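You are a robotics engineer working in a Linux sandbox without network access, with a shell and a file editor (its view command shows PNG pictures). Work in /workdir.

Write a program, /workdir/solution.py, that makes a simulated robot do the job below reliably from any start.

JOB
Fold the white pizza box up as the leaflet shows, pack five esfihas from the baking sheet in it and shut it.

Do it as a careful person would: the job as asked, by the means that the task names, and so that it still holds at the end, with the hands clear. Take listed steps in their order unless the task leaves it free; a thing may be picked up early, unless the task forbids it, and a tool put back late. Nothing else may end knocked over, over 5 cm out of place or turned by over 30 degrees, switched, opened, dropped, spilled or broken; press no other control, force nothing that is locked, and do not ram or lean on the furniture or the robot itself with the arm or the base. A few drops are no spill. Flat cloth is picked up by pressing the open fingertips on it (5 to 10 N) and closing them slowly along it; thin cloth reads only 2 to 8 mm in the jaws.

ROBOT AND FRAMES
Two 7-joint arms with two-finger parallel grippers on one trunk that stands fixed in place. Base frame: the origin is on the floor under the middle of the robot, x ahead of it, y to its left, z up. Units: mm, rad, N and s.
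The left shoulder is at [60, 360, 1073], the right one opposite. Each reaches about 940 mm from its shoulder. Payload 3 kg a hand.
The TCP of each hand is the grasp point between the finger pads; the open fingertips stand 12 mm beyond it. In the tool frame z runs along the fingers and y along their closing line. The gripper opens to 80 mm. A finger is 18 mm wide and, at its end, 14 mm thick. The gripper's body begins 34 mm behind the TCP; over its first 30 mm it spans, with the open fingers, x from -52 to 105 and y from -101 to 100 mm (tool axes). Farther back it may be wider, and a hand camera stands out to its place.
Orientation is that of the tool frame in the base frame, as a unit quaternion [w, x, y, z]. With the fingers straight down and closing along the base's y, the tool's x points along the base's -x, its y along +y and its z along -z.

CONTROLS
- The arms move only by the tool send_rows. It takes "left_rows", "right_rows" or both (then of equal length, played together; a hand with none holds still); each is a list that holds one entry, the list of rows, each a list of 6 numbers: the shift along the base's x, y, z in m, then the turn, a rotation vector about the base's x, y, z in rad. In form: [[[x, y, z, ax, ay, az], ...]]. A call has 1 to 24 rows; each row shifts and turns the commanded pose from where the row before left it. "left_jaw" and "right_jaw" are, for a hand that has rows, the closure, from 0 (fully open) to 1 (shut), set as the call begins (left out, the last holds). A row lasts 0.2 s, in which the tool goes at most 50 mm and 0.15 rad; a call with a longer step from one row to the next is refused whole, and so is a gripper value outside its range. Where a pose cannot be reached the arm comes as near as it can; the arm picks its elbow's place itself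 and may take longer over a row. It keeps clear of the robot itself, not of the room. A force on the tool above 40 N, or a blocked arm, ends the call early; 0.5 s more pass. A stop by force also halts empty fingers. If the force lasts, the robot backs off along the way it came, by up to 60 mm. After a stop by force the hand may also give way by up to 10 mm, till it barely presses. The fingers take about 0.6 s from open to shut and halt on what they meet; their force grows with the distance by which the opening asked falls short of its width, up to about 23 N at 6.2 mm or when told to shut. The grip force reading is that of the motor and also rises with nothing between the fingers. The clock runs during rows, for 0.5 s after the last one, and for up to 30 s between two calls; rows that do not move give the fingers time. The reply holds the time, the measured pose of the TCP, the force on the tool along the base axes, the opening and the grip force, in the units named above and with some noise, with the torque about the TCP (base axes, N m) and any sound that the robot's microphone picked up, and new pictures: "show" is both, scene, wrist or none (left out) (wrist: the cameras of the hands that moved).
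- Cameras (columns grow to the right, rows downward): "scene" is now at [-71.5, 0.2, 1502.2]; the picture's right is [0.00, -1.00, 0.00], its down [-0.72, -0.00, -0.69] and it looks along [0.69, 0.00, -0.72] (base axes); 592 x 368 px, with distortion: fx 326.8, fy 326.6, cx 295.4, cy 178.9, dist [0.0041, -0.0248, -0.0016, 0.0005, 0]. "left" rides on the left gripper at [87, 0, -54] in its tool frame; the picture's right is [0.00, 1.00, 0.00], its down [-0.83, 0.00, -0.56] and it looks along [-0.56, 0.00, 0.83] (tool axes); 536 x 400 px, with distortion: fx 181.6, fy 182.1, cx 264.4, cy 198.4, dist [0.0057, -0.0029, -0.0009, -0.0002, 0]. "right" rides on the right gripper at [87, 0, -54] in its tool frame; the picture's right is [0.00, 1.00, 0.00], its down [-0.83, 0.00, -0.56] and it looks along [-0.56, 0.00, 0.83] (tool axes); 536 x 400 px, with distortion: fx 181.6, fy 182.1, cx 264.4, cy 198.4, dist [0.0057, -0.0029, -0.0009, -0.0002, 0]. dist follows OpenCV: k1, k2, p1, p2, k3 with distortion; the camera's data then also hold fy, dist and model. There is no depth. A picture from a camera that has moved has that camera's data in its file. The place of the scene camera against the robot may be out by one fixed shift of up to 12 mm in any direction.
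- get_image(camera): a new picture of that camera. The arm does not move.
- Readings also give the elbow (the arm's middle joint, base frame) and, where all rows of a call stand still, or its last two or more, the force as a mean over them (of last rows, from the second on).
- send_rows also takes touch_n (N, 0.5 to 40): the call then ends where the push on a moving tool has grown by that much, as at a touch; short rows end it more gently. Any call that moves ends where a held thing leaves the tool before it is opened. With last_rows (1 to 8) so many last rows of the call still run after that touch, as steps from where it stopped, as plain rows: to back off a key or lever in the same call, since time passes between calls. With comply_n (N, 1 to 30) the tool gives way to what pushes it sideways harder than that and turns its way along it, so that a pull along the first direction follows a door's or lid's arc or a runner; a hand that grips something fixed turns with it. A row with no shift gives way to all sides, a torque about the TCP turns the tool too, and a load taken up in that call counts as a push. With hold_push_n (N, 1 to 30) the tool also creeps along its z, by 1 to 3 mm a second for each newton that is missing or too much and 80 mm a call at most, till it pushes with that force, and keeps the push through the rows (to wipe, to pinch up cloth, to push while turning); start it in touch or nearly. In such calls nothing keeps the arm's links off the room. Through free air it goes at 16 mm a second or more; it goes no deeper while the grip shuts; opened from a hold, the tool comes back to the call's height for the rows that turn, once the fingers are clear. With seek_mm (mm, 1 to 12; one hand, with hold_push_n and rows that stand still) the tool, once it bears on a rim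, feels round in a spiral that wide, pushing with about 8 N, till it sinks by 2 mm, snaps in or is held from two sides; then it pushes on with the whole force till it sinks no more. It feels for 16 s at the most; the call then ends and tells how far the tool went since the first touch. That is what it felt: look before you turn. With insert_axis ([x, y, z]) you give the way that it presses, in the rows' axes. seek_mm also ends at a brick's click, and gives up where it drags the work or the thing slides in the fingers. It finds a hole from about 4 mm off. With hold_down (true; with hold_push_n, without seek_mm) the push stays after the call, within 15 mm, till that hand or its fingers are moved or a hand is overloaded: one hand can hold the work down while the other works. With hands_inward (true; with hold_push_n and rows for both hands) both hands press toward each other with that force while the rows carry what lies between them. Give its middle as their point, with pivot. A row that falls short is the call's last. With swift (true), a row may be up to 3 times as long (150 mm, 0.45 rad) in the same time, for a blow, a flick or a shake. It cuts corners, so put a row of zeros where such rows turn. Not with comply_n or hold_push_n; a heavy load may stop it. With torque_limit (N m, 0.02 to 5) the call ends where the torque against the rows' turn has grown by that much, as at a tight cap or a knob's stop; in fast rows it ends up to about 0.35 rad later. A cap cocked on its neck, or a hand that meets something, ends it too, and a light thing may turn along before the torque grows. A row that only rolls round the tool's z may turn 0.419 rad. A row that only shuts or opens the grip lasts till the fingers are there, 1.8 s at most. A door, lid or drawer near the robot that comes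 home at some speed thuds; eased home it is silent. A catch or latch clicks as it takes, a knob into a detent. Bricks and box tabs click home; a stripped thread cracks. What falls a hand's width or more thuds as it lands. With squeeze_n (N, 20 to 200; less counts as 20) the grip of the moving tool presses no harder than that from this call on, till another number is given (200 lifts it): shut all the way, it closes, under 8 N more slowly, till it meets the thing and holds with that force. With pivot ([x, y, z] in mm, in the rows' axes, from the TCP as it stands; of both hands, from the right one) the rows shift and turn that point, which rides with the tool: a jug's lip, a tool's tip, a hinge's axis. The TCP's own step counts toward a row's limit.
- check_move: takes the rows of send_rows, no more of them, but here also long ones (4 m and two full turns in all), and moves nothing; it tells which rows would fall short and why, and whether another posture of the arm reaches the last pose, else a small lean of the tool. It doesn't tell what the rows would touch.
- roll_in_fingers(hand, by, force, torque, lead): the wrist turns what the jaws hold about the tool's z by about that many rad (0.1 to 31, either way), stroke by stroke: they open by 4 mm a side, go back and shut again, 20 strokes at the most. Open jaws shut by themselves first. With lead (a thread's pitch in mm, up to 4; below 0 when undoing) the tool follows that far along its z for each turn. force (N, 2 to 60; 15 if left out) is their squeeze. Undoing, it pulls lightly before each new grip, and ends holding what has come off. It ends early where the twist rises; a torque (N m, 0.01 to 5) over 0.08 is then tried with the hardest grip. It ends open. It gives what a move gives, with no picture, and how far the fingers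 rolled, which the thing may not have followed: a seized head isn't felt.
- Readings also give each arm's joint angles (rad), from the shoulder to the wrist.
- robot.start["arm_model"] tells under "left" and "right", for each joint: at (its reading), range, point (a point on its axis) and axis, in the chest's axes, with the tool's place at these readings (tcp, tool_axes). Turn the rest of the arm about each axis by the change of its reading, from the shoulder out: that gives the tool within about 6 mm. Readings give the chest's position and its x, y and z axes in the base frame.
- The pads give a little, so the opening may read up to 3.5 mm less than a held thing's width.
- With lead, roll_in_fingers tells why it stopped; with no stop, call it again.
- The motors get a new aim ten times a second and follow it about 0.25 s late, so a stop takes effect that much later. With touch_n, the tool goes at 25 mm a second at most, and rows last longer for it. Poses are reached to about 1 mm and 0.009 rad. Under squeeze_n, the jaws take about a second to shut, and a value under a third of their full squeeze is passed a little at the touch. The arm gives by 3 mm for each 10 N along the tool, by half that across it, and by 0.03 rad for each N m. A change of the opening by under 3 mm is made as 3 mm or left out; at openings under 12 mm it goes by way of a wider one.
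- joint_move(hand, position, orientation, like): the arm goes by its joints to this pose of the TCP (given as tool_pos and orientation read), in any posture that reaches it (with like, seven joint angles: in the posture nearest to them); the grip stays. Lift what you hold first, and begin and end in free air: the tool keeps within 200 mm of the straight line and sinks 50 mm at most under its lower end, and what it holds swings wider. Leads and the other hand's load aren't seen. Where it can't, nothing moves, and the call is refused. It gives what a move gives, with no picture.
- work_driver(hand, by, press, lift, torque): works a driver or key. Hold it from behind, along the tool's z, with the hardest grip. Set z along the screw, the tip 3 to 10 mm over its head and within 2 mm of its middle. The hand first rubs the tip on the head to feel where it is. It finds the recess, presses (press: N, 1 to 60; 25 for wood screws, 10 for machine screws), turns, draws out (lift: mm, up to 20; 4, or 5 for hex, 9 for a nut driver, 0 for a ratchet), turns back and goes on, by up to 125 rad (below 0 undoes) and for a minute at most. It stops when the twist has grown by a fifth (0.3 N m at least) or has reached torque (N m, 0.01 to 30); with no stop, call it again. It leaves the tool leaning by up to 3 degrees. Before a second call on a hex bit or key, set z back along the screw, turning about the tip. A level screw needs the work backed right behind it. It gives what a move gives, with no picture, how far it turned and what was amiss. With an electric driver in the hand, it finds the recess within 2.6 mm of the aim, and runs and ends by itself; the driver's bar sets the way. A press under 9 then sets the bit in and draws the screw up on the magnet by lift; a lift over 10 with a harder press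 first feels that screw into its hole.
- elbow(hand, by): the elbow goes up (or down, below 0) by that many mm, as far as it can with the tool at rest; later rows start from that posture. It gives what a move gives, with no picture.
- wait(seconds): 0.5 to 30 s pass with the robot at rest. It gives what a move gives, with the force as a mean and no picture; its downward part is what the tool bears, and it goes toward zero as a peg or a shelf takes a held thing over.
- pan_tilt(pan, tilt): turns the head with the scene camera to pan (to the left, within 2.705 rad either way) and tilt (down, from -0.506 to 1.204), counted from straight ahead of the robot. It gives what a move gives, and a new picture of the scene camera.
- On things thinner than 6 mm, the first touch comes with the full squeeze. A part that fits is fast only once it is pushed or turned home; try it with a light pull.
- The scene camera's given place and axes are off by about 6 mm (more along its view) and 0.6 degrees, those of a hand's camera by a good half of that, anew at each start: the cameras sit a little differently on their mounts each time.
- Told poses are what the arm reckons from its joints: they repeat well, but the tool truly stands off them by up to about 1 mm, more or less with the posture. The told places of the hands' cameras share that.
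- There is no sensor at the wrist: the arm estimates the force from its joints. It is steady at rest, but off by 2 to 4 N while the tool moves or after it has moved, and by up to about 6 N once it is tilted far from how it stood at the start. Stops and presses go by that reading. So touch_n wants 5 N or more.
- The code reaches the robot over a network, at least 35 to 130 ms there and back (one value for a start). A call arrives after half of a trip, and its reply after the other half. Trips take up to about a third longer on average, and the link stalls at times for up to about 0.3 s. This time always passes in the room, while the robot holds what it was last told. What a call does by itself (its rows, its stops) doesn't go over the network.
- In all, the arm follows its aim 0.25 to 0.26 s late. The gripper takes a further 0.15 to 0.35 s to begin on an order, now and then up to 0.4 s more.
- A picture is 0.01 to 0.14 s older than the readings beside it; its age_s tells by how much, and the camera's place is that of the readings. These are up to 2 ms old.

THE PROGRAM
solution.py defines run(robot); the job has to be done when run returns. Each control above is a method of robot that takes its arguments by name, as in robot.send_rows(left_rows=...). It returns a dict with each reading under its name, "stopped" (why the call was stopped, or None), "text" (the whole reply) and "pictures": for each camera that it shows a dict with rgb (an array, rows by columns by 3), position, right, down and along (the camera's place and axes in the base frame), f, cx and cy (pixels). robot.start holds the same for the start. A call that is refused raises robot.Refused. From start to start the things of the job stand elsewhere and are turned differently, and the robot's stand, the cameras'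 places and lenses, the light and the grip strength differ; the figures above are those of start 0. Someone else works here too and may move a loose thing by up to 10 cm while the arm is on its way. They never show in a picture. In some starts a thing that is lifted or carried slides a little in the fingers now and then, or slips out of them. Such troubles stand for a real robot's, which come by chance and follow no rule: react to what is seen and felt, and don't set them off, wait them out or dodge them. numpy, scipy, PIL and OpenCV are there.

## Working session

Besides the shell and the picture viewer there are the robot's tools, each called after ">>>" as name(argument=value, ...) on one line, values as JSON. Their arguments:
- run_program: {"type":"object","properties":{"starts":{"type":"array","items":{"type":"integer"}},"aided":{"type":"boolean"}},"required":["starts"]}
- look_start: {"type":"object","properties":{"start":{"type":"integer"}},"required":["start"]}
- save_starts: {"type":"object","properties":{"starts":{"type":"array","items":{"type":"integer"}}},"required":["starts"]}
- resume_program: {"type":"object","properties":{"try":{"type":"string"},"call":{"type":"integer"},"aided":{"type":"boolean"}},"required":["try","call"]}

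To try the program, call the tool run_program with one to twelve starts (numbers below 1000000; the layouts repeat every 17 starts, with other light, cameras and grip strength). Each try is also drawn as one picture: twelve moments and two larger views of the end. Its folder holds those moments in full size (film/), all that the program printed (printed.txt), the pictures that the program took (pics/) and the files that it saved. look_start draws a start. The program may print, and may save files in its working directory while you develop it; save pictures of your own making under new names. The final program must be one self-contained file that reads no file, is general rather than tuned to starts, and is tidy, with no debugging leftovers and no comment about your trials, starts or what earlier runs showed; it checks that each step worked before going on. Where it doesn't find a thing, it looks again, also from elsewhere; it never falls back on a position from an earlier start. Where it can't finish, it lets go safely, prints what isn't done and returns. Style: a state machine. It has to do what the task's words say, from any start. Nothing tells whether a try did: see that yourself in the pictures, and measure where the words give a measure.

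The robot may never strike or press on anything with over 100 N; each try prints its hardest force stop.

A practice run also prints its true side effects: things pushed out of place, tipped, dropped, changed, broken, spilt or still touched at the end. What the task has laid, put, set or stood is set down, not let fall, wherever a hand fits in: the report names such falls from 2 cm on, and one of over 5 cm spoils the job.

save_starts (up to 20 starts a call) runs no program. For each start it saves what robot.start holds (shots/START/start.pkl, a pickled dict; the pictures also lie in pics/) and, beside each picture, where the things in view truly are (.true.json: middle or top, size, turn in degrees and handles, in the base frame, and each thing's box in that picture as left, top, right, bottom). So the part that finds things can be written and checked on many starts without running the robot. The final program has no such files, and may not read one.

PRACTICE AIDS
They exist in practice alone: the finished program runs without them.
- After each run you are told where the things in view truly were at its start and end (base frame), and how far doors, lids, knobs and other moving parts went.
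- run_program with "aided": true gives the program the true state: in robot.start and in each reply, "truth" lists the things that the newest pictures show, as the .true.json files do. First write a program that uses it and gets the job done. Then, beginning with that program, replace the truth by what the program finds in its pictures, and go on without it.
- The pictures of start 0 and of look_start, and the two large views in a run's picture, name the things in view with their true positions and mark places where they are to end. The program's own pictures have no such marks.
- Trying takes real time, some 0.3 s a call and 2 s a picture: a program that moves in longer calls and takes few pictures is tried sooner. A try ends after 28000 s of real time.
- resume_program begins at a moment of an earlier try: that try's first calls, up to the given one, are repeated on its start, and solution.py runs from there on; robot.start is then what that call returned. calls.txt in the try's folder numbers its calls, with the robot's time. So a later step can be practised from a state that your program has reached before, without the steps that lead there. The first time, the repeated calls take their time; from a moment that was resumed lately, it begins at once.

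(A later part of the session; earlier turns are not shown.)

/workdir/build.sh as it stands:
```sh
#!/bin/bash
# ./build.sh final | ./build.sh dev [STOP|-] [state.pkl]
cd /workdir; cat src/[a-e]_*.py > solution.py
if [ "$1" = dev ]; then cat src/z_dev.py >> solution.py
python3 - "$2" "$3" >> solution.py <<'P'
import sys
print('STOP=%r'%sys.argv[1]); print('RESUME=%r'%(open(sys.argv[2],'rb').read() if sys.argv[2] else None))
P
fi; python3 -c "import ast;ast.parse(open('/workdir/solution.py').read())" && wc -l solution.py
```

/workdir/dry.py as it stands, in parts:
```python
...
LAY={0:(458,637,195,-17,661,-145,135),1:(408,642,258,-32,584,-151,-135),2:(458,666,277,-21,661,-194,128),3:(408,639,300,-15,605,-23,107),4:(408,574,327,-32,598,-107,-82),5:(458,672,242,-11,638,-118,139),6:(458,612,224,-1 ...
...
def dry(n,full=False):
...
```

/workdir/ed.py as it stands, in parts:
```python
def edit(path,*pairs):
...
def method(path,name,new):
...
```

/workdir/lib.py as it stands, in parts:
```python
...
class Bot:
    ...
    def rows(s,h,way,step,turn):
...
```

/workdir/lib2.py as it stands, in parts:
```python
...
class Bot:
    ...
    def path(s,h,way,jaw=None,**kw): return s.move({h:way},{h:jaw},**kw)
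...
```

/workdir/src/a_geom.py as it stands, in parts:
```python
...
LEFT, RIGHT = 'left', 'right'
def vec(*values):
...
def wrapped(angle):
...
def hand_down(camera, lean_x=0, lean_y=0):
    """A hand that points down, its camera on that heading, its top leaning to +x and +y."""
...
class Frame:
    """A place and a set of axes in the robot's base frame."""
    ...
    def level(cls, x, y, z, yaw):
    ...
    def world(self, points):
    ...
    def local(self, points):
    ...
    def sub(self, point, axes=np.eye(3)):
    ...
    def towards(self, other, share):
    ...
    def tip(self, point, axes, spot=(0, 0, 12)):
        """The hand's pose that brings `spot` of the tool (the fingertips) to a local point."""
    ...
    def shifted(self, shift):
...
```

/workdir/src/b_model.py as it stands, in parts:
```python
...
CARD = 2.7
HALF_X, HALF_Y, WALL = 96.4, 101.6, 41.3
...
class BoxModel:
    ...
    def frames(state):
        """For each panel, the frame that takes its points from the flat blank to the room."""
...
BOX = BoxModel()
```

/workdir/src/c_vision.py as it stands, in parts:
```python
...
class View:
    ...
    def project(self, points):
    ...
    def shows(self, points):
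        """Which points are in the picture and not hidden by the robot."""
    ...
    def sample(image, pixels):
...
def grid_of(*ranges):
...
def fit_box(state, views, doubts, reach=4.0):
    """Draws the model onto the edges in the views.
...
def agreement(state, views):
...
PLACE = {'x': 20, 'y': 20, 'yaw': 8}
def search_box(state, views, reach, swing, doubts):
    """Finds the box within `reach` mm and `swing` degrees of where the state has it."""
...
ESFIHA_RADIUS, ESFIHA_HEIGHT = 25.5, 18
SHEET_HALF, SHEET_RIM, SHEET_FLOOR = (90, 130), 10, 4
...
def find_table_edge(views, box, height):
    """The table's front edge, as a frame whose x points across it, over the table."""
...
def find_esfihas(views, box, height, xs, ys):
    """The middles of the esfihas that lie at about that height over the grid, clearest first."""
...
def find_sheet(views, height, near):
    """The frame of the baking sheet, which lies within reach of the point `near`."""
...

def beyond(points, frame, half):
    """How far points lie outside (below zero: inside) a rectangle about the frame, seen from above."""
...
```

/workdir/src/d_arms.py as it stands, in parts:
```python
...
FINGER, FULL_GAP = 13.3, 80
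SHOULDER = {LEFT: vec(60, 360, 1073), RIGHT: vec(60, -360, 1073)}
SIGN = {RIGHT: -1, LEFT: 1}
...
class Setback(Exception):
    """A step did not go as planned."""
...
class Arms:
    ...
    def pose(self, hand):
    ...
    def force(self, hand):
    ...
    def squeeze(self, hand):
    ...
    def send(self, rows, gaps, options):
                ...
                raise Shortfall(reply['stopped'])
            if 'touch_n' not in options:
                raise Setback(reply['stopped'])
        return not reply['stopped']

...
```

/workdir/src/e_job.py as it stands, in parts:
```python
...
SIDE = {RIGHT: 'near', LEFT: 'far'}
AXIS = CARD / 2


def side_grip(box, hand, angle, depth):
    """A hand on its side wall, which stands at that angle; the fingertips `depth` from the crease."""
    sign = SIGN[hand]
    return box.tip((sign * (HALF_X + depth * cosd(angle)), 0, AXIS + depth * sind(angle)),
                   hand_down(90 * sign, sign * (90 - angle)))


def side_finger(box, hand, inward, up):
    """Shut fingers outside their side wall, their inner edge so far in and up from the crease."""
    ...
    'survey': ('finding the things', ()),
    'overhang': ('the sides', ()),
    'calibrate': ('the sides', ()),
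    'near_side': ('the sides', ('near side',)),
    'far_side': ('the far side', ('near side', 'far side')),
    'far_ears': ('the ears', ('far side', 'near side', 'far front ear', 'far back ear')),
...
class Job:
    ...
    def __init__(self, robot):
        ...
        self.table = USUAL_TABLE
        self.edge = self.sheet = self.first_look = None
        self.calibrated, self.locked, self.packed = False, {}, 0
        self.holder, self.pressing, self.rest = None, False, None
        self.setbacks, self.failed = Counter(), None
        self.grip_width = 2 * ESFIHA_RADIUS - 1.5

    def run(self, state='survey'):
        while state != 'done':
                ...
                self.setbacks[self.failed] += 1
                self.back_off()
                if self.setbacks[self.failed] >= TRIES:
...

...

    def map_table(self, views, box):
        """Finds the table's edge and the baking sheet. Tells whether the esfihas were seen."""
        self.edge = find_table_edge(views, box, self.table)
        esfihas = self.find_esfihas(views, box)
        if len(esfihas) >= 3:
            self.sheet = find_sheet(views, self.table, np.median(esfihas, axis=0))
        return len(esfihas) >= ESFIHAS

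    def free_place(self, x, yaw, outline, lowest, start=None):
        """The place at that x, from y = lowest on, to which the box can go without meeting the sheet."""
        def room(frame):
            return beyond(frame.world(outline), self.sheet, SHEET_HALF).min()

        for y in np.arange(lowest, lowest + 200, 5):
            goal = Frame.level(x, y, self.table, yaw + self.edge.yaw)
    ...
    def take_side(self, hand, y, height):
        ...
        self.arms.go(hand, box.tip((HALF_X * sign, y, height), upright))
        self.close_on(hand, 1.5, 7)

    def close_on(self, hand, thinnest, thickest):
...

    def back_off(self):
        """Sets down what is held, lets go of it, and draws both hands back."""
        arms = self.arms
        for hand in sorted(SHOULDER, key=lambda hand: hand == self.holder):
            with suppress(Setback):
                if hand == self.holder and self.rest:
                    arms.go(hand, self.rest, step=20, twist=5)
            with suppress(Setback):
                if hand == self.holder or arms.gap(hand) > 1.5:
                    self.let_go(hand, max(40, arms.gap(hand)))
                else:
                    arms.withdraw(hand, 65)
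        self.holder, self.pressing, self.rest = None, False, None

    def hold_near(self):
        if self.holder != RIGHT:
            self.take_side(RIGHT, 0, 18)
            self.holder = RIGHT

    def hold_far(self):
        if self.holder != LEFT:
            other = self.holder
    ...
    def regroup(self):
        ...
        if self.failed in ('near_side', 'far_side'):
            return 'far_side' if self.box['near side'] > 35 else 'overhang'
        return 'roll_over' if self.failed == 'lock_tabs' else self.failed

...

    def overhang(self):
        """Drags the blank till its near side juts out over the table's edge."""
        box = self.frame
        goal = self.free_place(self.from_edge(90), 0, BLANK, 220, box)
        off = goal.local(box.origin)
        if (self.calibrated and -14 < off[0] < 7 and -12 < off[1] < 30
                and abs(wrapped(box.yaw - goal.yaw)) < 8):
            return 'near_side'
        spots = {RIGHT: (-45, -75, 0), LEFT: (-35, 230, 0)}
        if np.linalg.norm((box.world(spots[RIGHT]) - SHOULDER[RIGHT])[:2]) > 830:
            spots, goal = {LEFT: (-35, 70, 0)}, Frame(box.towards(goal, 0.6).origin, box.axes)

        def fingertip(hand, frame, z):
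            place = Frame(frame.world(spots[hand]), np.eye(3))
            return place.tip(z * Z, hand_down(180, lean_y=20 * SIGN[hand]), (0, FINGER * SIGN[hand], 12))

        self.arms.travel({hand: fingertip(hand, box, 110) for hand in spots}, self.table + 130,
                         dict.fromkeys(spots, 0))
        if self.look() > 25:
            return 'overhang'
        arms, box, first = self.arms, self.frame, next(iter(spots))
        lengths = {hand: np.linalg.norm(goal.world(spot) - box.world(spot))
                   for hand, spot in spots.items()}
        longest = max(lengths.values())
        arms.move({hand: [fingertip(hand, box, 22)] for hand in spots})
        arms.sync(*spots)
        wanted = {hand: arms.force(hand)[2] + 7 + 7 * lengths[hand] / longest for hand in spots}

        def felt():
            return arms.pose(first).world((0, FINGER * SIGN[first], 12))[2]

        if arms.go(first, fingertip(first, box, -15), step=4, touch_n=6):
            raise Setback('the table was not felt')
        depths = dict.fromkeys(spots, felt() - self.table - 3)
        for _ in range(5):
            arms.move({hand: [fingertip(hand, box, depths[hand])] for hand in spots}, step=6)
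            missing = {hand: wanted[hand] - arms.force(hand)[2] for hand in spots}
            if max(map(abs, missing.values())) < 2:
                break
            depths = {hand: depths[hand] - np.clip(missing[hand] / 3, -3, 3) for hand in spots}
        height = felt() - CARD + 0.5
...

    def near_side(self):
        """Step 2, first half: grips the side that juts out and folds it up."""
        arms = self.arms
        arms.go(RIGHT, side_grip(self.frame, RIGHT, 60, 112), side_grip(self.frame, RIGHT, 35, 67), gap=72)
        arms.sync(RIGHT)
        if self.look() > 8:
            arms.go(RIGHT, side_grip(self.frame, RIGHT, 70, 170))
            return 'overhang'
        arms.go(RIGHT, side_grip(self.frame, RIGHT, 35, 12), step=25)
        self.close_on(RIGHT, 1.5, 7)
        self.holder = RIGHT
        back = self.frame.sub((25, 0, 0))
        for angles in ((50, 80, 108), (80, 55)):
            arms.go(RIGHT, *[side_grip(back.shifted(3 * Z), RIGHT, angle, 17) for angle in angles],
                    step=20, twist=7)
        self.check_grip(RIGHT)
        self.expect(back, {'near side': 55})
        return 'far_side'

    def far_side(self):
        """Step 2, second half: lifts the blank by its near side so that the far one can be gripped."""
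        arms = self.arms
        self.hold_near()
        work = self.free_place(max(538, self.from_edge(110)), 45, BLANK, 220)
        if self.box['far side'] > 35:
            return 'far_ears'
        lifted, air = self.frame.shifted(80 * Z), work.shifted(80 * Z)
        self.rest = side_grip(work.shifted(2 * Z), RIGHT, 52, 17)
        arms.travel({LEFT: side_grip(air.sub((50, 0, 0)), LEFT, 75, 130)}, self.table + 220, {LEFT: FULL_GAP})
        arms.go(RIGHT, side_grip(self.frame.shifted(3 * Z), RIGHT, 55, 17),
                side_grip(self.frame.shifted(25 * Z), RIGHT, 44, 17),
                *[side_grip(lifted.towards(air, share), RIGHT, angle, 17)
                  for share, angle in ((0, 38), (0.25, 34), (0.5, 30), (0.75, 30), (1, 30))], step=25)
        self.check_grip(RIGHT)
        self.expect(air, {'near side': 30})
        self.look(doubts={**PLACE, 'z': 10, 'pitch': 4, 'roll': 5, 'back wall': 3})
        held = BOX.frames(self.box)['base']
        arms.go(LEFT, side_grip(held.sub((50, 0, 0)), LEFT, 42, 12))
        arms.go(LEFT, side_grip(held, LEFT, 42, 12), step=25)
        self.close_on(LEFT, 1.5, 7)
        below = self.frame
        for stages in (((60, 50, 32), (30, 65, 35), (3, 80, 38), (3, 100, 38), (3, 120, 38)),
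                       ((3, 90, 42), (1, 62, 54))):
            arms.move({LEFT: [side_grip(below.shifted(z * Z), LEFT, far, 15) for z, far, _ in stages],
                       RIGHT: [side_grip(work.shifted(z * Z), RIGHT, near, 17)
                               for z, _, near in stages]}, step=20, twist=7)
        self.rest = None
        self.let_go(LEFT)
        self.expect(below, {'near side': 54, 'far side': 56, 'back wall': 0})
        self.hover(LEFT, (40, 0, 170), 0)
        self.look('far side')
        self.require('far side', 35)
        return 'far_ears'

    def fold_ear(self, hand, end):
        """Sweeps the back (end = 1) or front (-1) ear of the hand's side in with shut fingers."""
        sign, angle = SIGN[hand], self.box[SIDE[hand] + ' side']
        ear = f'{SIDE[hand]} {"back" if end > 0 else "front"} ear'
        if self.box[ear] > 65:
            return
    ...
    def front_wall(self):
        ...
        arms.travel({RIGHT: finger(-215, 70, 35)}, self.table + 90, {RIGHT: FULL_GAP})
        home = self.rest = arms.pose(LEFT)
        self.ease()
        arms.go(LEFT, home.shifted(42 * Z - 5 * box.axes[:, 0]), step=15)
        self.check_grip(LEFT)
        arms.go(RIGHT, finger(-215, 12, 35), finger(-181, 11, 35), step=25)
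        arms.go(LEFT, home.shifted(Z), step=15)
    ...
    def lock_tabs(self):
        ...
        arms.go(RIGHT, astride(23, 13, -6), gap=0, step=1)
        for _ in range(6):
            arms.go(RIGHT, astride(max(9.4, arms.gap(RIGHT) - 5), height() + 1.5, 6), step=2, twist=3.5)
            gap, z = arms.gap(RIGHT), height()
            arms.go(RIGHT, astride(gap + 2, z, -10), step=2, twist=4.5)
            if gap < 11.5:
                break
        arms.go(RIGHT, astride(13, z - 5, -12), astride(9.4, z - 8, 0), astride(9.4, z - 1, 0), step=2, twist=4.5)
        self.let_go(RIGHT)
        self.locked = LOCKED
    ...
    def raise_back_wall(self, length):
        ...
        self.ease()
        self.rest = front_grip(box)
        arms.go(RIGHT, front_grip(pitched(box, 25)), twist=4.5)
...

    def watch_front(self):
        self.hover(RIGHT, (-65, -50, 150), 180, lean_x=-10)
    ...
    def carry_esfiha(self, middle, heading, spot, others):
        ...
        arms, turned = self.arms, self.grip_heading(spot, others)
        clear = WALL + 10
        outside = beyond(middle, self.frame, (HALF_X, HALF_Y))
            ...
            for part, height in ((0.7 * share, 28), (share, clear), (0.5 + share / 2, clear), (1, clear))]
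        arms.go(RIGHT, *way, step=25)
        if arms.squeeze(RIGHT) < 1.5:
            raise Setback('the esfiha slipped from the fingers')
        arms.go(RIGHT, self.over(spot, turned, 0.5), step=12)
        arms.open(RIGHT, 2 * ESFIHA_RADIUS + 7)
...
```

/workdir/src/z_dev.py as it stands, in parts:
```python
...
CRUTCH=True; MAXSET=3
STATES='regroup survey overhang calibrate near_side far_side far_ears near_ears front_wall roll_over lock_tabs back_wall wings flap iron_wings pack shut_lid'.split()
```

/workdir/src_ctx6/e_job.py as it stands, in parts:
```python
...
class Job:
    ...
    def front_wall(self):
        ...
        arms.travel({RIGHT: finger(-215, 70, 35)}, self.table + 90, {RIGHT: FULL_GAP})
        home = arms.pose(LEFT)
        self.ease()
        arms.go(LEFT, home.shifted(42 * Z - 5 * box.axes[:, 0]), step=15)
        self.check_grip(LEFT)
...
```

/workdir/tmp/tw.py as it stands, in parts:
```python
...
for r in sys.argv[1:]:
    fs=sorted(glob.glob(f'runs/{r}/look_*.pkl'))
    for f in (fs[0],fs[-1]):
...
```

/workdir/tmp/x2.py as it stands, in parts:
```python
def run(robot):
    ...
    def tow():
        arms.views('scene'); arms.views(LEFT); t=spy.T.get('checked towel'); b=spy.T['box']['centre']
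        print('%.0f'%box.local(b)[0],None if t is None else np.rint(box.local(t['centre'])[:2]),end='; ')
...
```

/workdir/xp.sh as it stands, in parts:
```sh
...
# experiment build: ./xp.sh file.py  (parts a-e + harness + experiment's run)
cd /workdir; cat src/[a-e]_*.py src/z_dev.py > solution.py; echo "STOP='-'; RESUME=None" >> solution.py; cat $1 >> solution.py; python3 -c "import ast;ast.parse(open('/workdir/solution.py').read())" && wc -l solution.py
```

View /workdir/tmp/m.png

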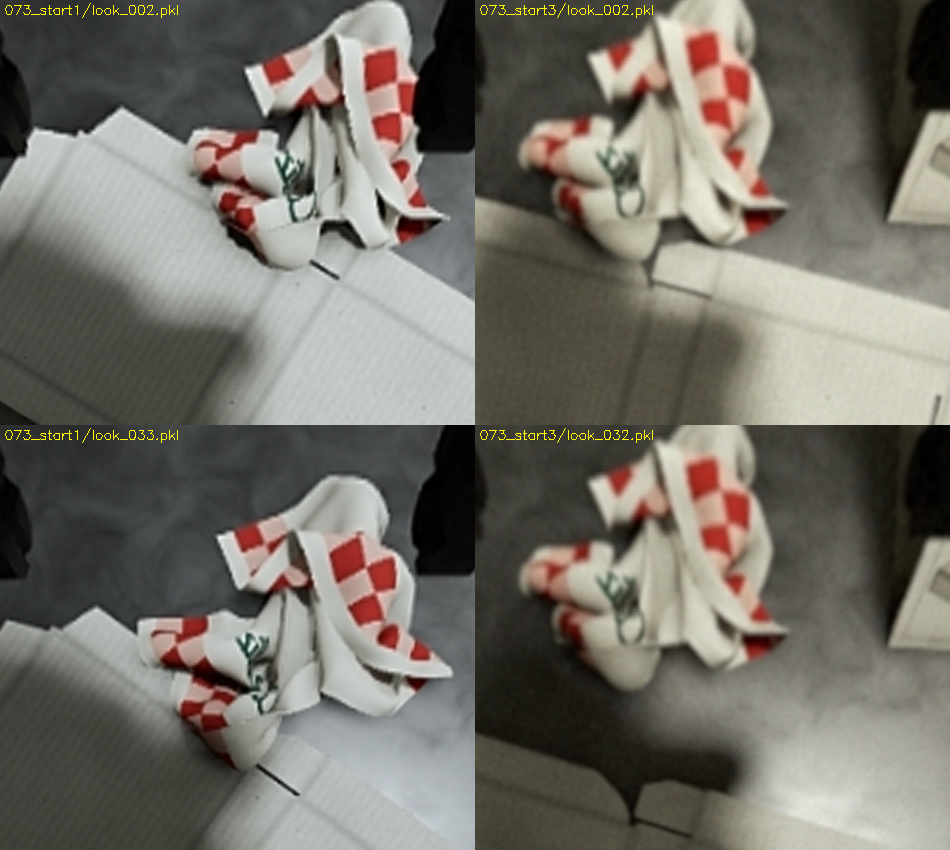

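```bash
cd /workdir; cp -r src src_ctx8; cat > tmp/p1.py <<'EOF'
import sys; sys.path.insert(0,'/workdir')
from ed import *
edit('e_job.py',
'''AXIS = CARD / 2

''','''AXIS = CARD / 2
HEEL = {hand: vec(0, 100 * sign, -43) for hand, sign in SIGN.items()}
HEEL_SINK = 2.9


def heel_on(box, hand, height):
    """A hand that leans out so far that the heel of its body bears on the flat blank."""
    spot = (-50, -135) if hand == RIGHT else (-45, 310)
    return box.tip((*spot, height), hand_down(180, lean_y=38 * SIGN[hand]), HEEL[hand])

''',
"self.edge = self.sheet = self.first_look = None","self.edge = self.sheet = self.towel = self.first_look = None",
"self.holder, self.pressing, self.rest = None, False, None\n        self.setbacks","self.holder, self.pressing, self.rest = None, False, {}\n        self.setbacks",
"        self.grip_width = 2 * ESFIHA_RADIUS - 1.5\n\n    def run","\n    def run",
"    'near_side': ('the sides', ('near side',)),","    'tidy_towel': ('putting the towel back', ()),\n    'near_side': ('the sides', ('near side',)),",
)
method('e_job.py','map_table','''
    def map_table(self, views, box):
        """Finds the table's edge, the baking sheet, and the towel if that lies on the blank."""
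        self.edge = find_table_edge(views, box, self.table)
        esfihas = self.find_esfihas(views, box)
        if len(esfihas) < ESFIHAS:
            return False
        self.sheet = find_sheet(views, self.table, np.median(esfihas, axis=0))
        checks = find_checks(views[1], self.sheet)
        middle = BOX.frames(box)['base'].sub((0, 88, 0))
        touches = np.sum(beyond(checks, middle, (138, 279)) < 45) > 10
        self.towel = checks.mean(axis=0) if touches else None
        return True
''')
method('e_job.py','close_on','''
    def close_on(self, hand, thinnest=1.5, thickest=12):
        """Shuts the hand on card, which may at first lie aslant between the pads."""
        self.arms.shut(hand)
        self.check_grip(hand, thinnest, thickest)
''')
method('e_job.py','back_off','''
    def back_off(self):
        """Sets down what is held, lets go of it, and draws both hands back."""
        arms = self.arms
        for hand in sorted(SHOULDER, key=lambda hand: hand == self.holder):
            with suppress(Setback):
                if hand in self.rest:
                    arms.go(hand, *self.rest[hand], step=20, twist=5)
            with suppress(Setback):
                if hand == self.holder or arms.gap(hand) > 1.5:
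                    self.let_go(hand, min(max(40, arms.gap(hand) + 8), FULL_GAP))
                else:
                    arms.withdraw(hand, 65)
        self.holder, self.pressing, self.rest = None, False, {}
''')
method('e_job.py','survey','''
    def view_table(self, dx=0, dy=0):
        self.arms.travel({hand: Frame((550 + dx, y + dy, self.table + 320), hand_down(180, 12))
                          for hand, y in ((LEFT, 300), (RIGHT, -120))}, self.table + 250,
                         dict.fromkeys(SHOULDER, FULL_GAP))
        return self.arms.views('scene', LEFT, RIGHT)

    def survey(self):
        """Finds the blank, the table's edge and the esfihas."""
        for shift in ((0, 0), (-60, 120), (60, -100)):
            views = self.view_table(*shift)
            box = search_box(self.box, views[:1], 270, 90, PLACE)
            box = fit_box(box, views, {**PLACE, **MOUNT_DOUBTS}, reach=8)
            if agreement(box, views) > 0.45:
                self.box = box
                if self.map_table(views, box):
                    self.first_look = views, dict(box)
                    return 'overhang'
            self.arms.mounts.clear()
        raise Setback('the blank and the esfihas were not all found')
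''')
method('e_job.py','overhang','''
    def overhang(self):
        """Drags the blank till its near side juts out over the table's edge."""
        arms, box = self.arms, self.frame
        goal = self.free_place(self.from_edge(90), 0, BLANK, 220, box)
        off = goal.local(box.origin)
        if (self.calibrated and -14 < off[0] < 7 and -12 < off[1] < 30
                and abs(wrapped(box.yaw - goal.yaw)) < 8):
            return 'near_side' if self.towel is None else 'tidy_towel'

        def heels(frames, heights):
            return {hand: [heel_on(frame, hand, heights[hand]) for frame in frames]
                    for hand in SHOULDER}

        def felt(hand):
            return arms.pose(hand).world(HEEL[hand])[2]

        arms.travel({hand: heel_on(box, hand, 100) for hand in SHOULDER}, self.table + 130,
                    dict.fromkeys(SHOULDER, 0))
        if self.look() > 25:
            return 'overhang'
        box = self.frame
        arms.move(heels([box], dict.fromkeys(SHOULDER, 25)))
        arms.sync(*SHOULDER)
        wanted = {hand: arms.force(hand)[2] + 7 for hand in SHOULDER}
        if arms.go(RIGHT, heel_on(box, RIGHT, -15), step=4, touch_n=6):
            raise Setback('the table was not felt')
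        heights = dict.fromkeys(SHOULDER, felt(RIGHT) - self.table - 2)
        for _ in range(5):
            arms.move(heels([box], heights), step=6)
            missing = {hand: wanted[hand] - arms.force(hand)[2] for hand in SHOULDER}
            if max(map(abs, missing.values())) < 2:
                break
            heights = {hand: heights[hand] - np.clip(missing[hand] / 3, -3, 3) for hand in SHOULDER}
        table = np.mean([felt(hand) for hand in SHOULDER]) - HEEL_SINK - CARD
        length = np.linalg.norm(goal.world(BLANK) - box.world(BLANK), axis=1).max()
        way = [box.towards(goal, share) for share in np.linspace(0, 1 + min(0.4, 4 / length), 5)]
        creeping = self.towel is not None and not self.calibrated
        arms.move(heels(way[1:], heights), step=0.5 if creeping else 7)
        arms.move({hand: [heel_on(way[-1], hand, z) for z in (20, 100)] for hand in SHOULDER})
        self.table = table
        self.expect(Frame.level(*goal.origin[:2], table, goal.yaw))
        return 'calibrate'

    def tidy_towel(self):
        """Draws the towel back to its place, if it has come along with the blank."""
        arms = self.arms
        for _ in range(3):
            checks = find_checks(self.view_table()[1], self.sheet)
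            if len(checks) < 20 or np.linalg.norm(self.towel - checks.mean(axis=0)) < 22:
                break
            start, end = (Frame((x, y, self.table + 24), hand_down(0, -30))
                          for x, y, _ in (checks.mean(axis=0), self.towel))
            arms.travel({LEFT: start.shifted(80 * Z)}, self.table + 150, {LEFT: 70})
            arms.go(LEFT, start, step=15)
            arms.shut(LEFT)
            arms.go(LEFT, start.shifted(15 * Z), end.shifted(15 * Z), end.shifted(5 * Z), step=12)
            arms.open(LEFT, 70)
            arms.shift(LEFT, vec(-20, 0, 100), step=25)
        self.towel = None
        return 'calibrate'
''')
method('e_job.py','near_side','''
    def near_side(self):
        """Step 2, first half: grips the side that juts out and folds it up."""
        arms = self.arms
        arms.go(RIGHT, side_grip(self.frame, RIGHT, 60, 112), side_grip(self.frame, RIGHT, 35, 67),
                gap=72)
        arms.sync(RIGHT)
        if self.look() > 8:
            arms.go(RIGHT, side_grip(self.frame, RIGHT, 70, 170))
            return 'overhang'
        arms.go(RIGHT, side_grip(self.frame, RIGHT, 35, 12), step=25)
        self.close_on(RIGHT)
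        self.holder = RIGHT
        back = self.frame.sub((25, 0, 0))
        for angles in ((50, 75, 42), (80, 108), (80, 55)):
            arms.go(RIGHT, *[side_grip(back.shifted(3 * Z), RIGHT, angle, 17) for angle in angles],
                    step=20, twist=7)
        self.check_grip(RIGHT)
        self.expect(back, {'near side': 55})
        return 'far_side'
''')
method('e_job.py','far_side','''
    def far_side(self):
        """Step 2, second half: lifts the blank by its near side, so that the far one can be gripped."""
        arms = self.arms
        self.hold_near()
        work = self.free_place(max(538, self.from_edge(100)), 24, BLANK, 220)
        lifted, air = self.frame.shifted(80 * Z), work.shifted(80 * Z)
        self.rest = {RIGHT: [side_grip(work.shifted(2 * Z), RIGHT, 52, 17)]}
        arms.travel({LEFT: side_grip(air.sub((50, 0, 0)), LEFT, 75, 130)}, self.table + 220,
                    {LEFT: FULL_GAP})
        arms.go(RIGHT, side_grip(self.frame.shifted(3 * Z), RIGHT, 55, 17),
                side_grip(self.frame.shifted(25 * Z), RIGHT, 44, 17),
                *[side_grip(lifted.towards(air, share), RIGHT, angle, 17)
                  for share, angle in ((0, 38), (0.33, 34), (0.66, 30), (1, 30))], step=25)
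        self.check_grip(RIGHT)
        self.expect(air, {'near side': 30})
        self.look(doubts={**PLACE, 'z': 10, 'pitch': 4, 'roll': 5, 'back wall': 3})
        held = BOX.frames(self.box)['base']
        arms.go(LEFT, side_grip(held, LEFT, 42, 62))
        arms.go(LEFT, side_grip(held, LEFT, 42, 12), step=25)
        self.close_on(LEFT)
        below = self.frame
        for stages in (((60, 50, 32), (30, 65, 35), (3, 80, 38), (3, 48, 38)),
                       ((3, 80, 38), (3, 100, 38), (3, 120, 38)), ((3, 90, 42), (1, 62, 54))):
            arms.move({LEFT: [side_grip(below.shifted(z * Z), LEFT, far, 15) for z, far, _ in stages],
                       RIGHT: [side_grip(work.shifted(z * Z), RIGHT, near, 17)
                               for z, _, near in stages]}, step=20, twist=7)
        self.rest = {}
        self.let_go(LEFT)
        self.expect(below, {'near side': 54, 'far side': 56, 'back wall': 0})
        self.turn_to_work()
        self.require('far side', 35)
        return 'far_ears'

    def turn_to_work(self):
        """Slides the blank, by its near side, to where both hands reach all round its front."""
        self.hold_near()
        start = self.frame
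        goal = self.free_place(max(538, self.from_edge(110)), 45, BLANK, 220, start)
        self.arms.go(RIGHT, *[side_grip(start.towards(goal, share).shifted(z * Z), RIGHT, 78, 17)
                              for share, z in ((0, 2), (0.5, 2), (1, 2), (1, 0.5))], step=15, twist=5)
        self.expect(goal, {'near side': 78})
        self.watch_far()
        self.look('far side')
''')
edit('e_job.py',
'''        self.hold_near()
        for end in (1, -1):
            self.fold_ear(LEFT, end)
        self.hover(LEFT, (40, 0, 170), 0)
''','''        if self.holder != RIGHT:
            self.turn_to_work()
        for end in (1, -1):
            self.fold_ear(LEFT, end)
        self.watch_far()
''',
'''    def watch_front(self):''','''    def watch_far(self):
        self.hover(LEFT, (90, -30, 160), 0, lean_x=10)

    def watch_front(self):''',
'''            return 'far_side' if self.box['near side'] > 35 else 'overhang'
''','''            if self.box['near side'] < 35:
                return 'overhang'
            return 'far_side' if self.box['far side'] < 35 else 'far_ears'
''',
"        self.close_on(hand, 1.5, 7)\n","        self.close_on(hand)\n",
"home = self.rest = arms.pose(LEFT)\n","home = arms.pose(LEFT)\n        self.rest = {LEFT: [home]}\n",
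"        self.check_grip(LEFT)\n        arms.go(RIGHT, finger(-215","        self.check_grip(LEFT, 1.5, 12)\n        arms.go(RIGHT, finger(-215",
"        self.rest = None\n        self.press(LEFT)","        self.rest = {}\n        self.press(LEFT)",
"self.rest = front_grip(box)","self.rest = {RIGHT: [front_grip(box)]}",
"        self.rest = None\n        self.press(RIGHT)","        self.rest = {}\n        self.press(RIGHT)",
'''            self.close_on(LEFT, 1.5, 7)
            arms.go(LEFT, *[wing_grip(lid, sign, angle) for angle in (60, 85, 105, 119, 95, 66)])
''','''            self.close_on(LEFT)
            if arms.gap(LEFT) > 4.5:
                arms.go(LEFT, *[wing_grip(lid, sign, angle) for angle in (55, 75, 42)])
            arms.go(LEFT, *[wing_grip(lid, sign, angle) for angle in (60, 85, 105, 119, 95, 66)])
''',
"        self.close_on(LEFT, 1.5, 7)\n        arms.go(LEFT, *[flap","        self.close_on(LEFT)\n        arms.go(LEFT, *[flap",
'''        for _ in range(6):
            arms.stay(RIGHT, 5, gap=self.grip_width)
            if 3 <= arms.squeeze(RIGHT) <= 6.3:
                return middle, heading
            self.grip_width += np.clip((arms.squeeze(RIGHT) - 4.6) / 3.7, -1.1, 1.1)
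            arms.stay(RIGHT, 3, gap=self.grip_width + 6)
        self.grip_width = 2 * ESFIHA_RADIUS - 1.5
''','''        for pinch in (2, 3.2, 4.5):
            arms.stay(RIGHT, 6, gap=2 * ESFIHA_RADIUS - pinch)
            if arms.squeeze(RIGHT) > 2.5:
                return middle, heading
            arms.stay(RIGHT, 3, gap=2 * ESFIHA_RADIUS + 4)
''',
"clear = WALL + 10","clear = WALL + 5",
'''        arms.go(RIGHT, *way, step=25)
        if arms.squeeze(RIGHT) < 1.5:
            raise Setback('the esfiha slipped from the fingers')
''','''        self.rest = {RIGHT: [self.over(middle, heading, height) for height in (clear, 0.5)]}
        arms.go(RIGHT, *way, step=25)
        self.rest = {}
        if arms.squeeze(RIGHT) < 1.5:
            raise Setback('the esfiha slipped from the fingers')
''')
edit('d_arms.py',
'''            if 'touch_n' not in options:
                raise''','''            if 'touch_n' not in options and any(np.any(steps) for steps in rows.values()):
                raise''')
edit('c_vision.py','''def beyond(points, frame, half):''','''def find_checks(view, sheet):
    """Where the red checks of the crumpled towel are."""
    points = grid_of(np.arange(560, 1100, 4.0), np.arange(40, 660, 4.0), [sheet.origin[2] + 30])
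    red, green, blue = view.sample(view.colour, view.project(points)[:, None])[:, 0].T
    points = points[(red > 1.7 * green) & (green - blue < 0.15 * (red - blue)) & view.shows(points)
                    & (beyond(points, sheet, SHEET_HALF) > 30)]
    if len(points):
        points = points[np.linalg.norm(points - np.median(points, axis=0), axis=1) < 170]
    return points


def beyond(points, frame, half):''')
edit('z_dev.py',"overhang calibrate near_side","overhang calibrate tidy_towel near_side")
EOF
python3 tmp/p1.py && python3 dry.py | cut -c1-250
cat > tmp/tc.py <<'EOF'
import sys; sys.path.insert(0,'/workdir')
from tv import *
for r in sorted(glob.glob('runs/07[23]_*')):
    for f in sorted(glob.glob(r+'/look_*.pkl')):
        d=look(f); v=d['V'][0]; c=find_checks(v,Frame.level(600,-150,740,0)); t=d['T']['box']; b=Frame.level(*t['centre'],t['yaw']).sub((0,88,0))
        print(f,len(c),c.mean(axis=0)-d['T']['checked towel']['centre'],np.sum(beyond(c,b,(138,279))<45))
import dry
for n in range(17):
    s,V,T=start(n); e,bx,by,byaw,sx,sy,syaw=dry.LAY[n]; tw=[t for t in T if 'towel' in t['name']]
    o=[]
    for v in V[:2]:
        c=find_checks(v,Frame.level(sx,sy,740,syaw)); o+=[len(c),(c.mean(axis=0)-tw[0]['centre'])[:2] if len(c) and tw else None,np.sum(beyond(c,Frame.level(bx,by,740,byaw).sub((0,88,0)),(138,279))<45),'|']
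    print(n,tw[0]['centre'] if tw else None,*o)
EOF
python3 tmp/tc.py
```

```text
0 [548. 220.   0.] [568. 220.  45.] [583. 200.   0.] [566. 150.   0.]
1 [498. 220.   0.] [538. 240.  45.] [560. 200.   0.] [516. 150.   0.]
2 [548. 220.   0.] [568. 220.  45.] [583. 200.   0.] [566. 150.   0.]
3 [498. 275.   0.] [538. 295.  45.] [560. 245.   0.] [516. 195.   0.]
4 [498. 220.   0.] [538. 220.  45.] [560. 200.   0.] [516. 150.   0.]
5 [548. 255.   0.] [568. 250.  45.] [583. 200.   0.] [566. 160.   0.]
6 [548. 220.   0.] [568. 220.  45.] [583. 200.   0.] [566. 150.   0.]
7 [548. 220.   0.] [568. 220.  45.] [583. 200.   0.] [566. 150.   0.]
8 [548. 220.   0.] [568. 230.  45.] [583. 200.   0.] [566. 150.   0.]
9 [498. 220.   0.] [538. 220.  45.] [560. 200.   0.] [516. 150.   0.]
10 [548. 220.   0.] [568. 220.  45.] [583. 200.   0.] [566. 150.   0.]
11 [548. 220.   0.] [568. 220.  45.] [583. 200.   0.] [566. 150.   0.]
12 [548. 220.   0.] [568. 220.  45.] [583. 200.   0.] [566. 150.   0.]
13 [498. 220.   0.] [538. 220.  45.] [560. 200.   0.] [516. 150.   0.]
14 [548. 220.   0.] [568. 220.  45.] [583. 200.   0.] [566. 150.   0.]
15 [498. 220.   0.] [538. 220.  45.] [560. 200.   0.] [516. 150.   0.]
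16 [498. 220.   0.] [538. 220.  45.] [560. 200.   0.] [516. 150.   0.]
far_side:461 l 0:4 2:4 5:4 6:4 7:4 8:4 10:4 11:4 12:4 14:4
near_side:438 r 5:11
pack:890>carry_esfiha:837 r 5:7
runs/072_start1/look_002.pkl 151 [-3.6  4.4 10. ] 70
runs/072_start1/look_011.pkl 186 [-7.   7.8 12. ] 68
runs/072_start3/look_002.pkl 128 [  8.1 -13.4  10. ] 38
runs/072_start3/look_011.pkl 125 [12.5 -8.4 12. ] 6Traceback (most recent call last):
  File "/workdir/tmp/tc.py", line 6, in <module>
    print(f,len(c),c.mean(axis=0)-d['T']['checked towel']['centre'],np.sum(beyond(c,b,(138,279))<45))
                                  ~~~~~~^^^^^^^^^^^^^^^^^
KeyError: 'checked towel'
```

```bash
cd /workdir; sed -i 's/max(538, self.from_edge(100)), 24/max(538, self.from_edge(92)), 24/' src/e_job.py; sed -i "s/runs\/07\[23\]_\*/runs\/073_*/" tmp/tc.py; python3 tmp/tc.py
```

```text
runs/073_start1/look_002.pkl 156 [-4.5  4.3 10. ] 74
runs/073_start1/look_033.pkl 199 [-10.6   9.7  12. ] 76
runs/073_start3/look_002.pkl 128 [  8.1 -13.4  10. ] 38
runs/073_start3/look_032.pkl 127 [  8.8 -12.1  10. ] 0
0 None 71 None 21 | 96 None 25 |
1 None 53 None 26 | 144 None 58 |
2 None 0 None 0 | 113 None 28 |
3 None 0 None 0 | 110 None 26 |
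4 None 56 None 19 | 107 None 35 |
5 None 26 None 14 | 109 None 40 |
6 None 32 None 0 | 115 None 0 |
7 None 15 None 0 | 70 None 6 |
8 None 82 None 41 | 60 None 18 |
9 None 30 None 4 | 79 None 14 |
10 None 0 None 0 | 115 None 12 |
11 None 56 None 2 | 72 None 0 |
12 None 0 None 0 | 130 None 0 |
13 None 82 None 0 | 62 None 0 |
14 None 27 None 0 | 144 None 7 |
15 None 52 None 24 | 118 None 36 |
16 None 27 None 7 | 129 None 49 |
```

```bash
cd /workdir; cat > tmp/tc.py <<'EOF'
import sys; sys.path.insert(0,'/workdir')
from tv import *
import dry
for n in range(17):
    s,V,T=start(n); e,bx,by,byaw,sx,sy,syaw=dry.LAY[n]
    c=find_checks(V[1],Frame.level(sx,sy,740,syaw)); b=beyond(c,Frame.level(bx,by,740,byaw).sub((0,88,0)),(138,279))
    print(n,len(c),c.mean(axis=0)[:2],np.percentile(b,[5,15]))
EOF
python3 tmp/tc.py
```

```text
0 96 [928. 318.] [17. 35.]
1 144 [868. 272.] [-52.  -1.]
2 113 [926. 258.] [28. 37.]
3 110 [903. 366.] [-5.  5.]
4 107 [866. 380.] [-8. -2.]
5 109 [915. 318.] [10. 17.]
6 115 [918. 232.] [68. 80.]
7 70 [929. 308.] [43. 50.]
8 60 [926. 306.] [-8. -1.]
9 79 [868. 315.] [36. 44.]
10 115 [924. 236.] [38. 50.]
11 72 [921. 224.] [52. 62.]
12 130 [938. 311.] [53. 63.]
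13 62 [871. 263.] [64. 68.]
14 144 [926. 237.] [46. 56.]
15 118 [876. 335.] [ 2. 11.]
16 129 [907. 276.] [-1.  7.]
```

```bash
cd /workdir; python3 - <<'EOF'
from ed import *
edit('e_job.py','''        touches = np.sum(beyond(checks, middle, (138, 279)) < 45) > 10
''','''        touches = np.sum(beyond(checks, middle, (138, 279)) < 20) > 10 + 0.05 * len(checks)
''')
EOF
./build.sh dev -
```

```text
1801 solution.py
```

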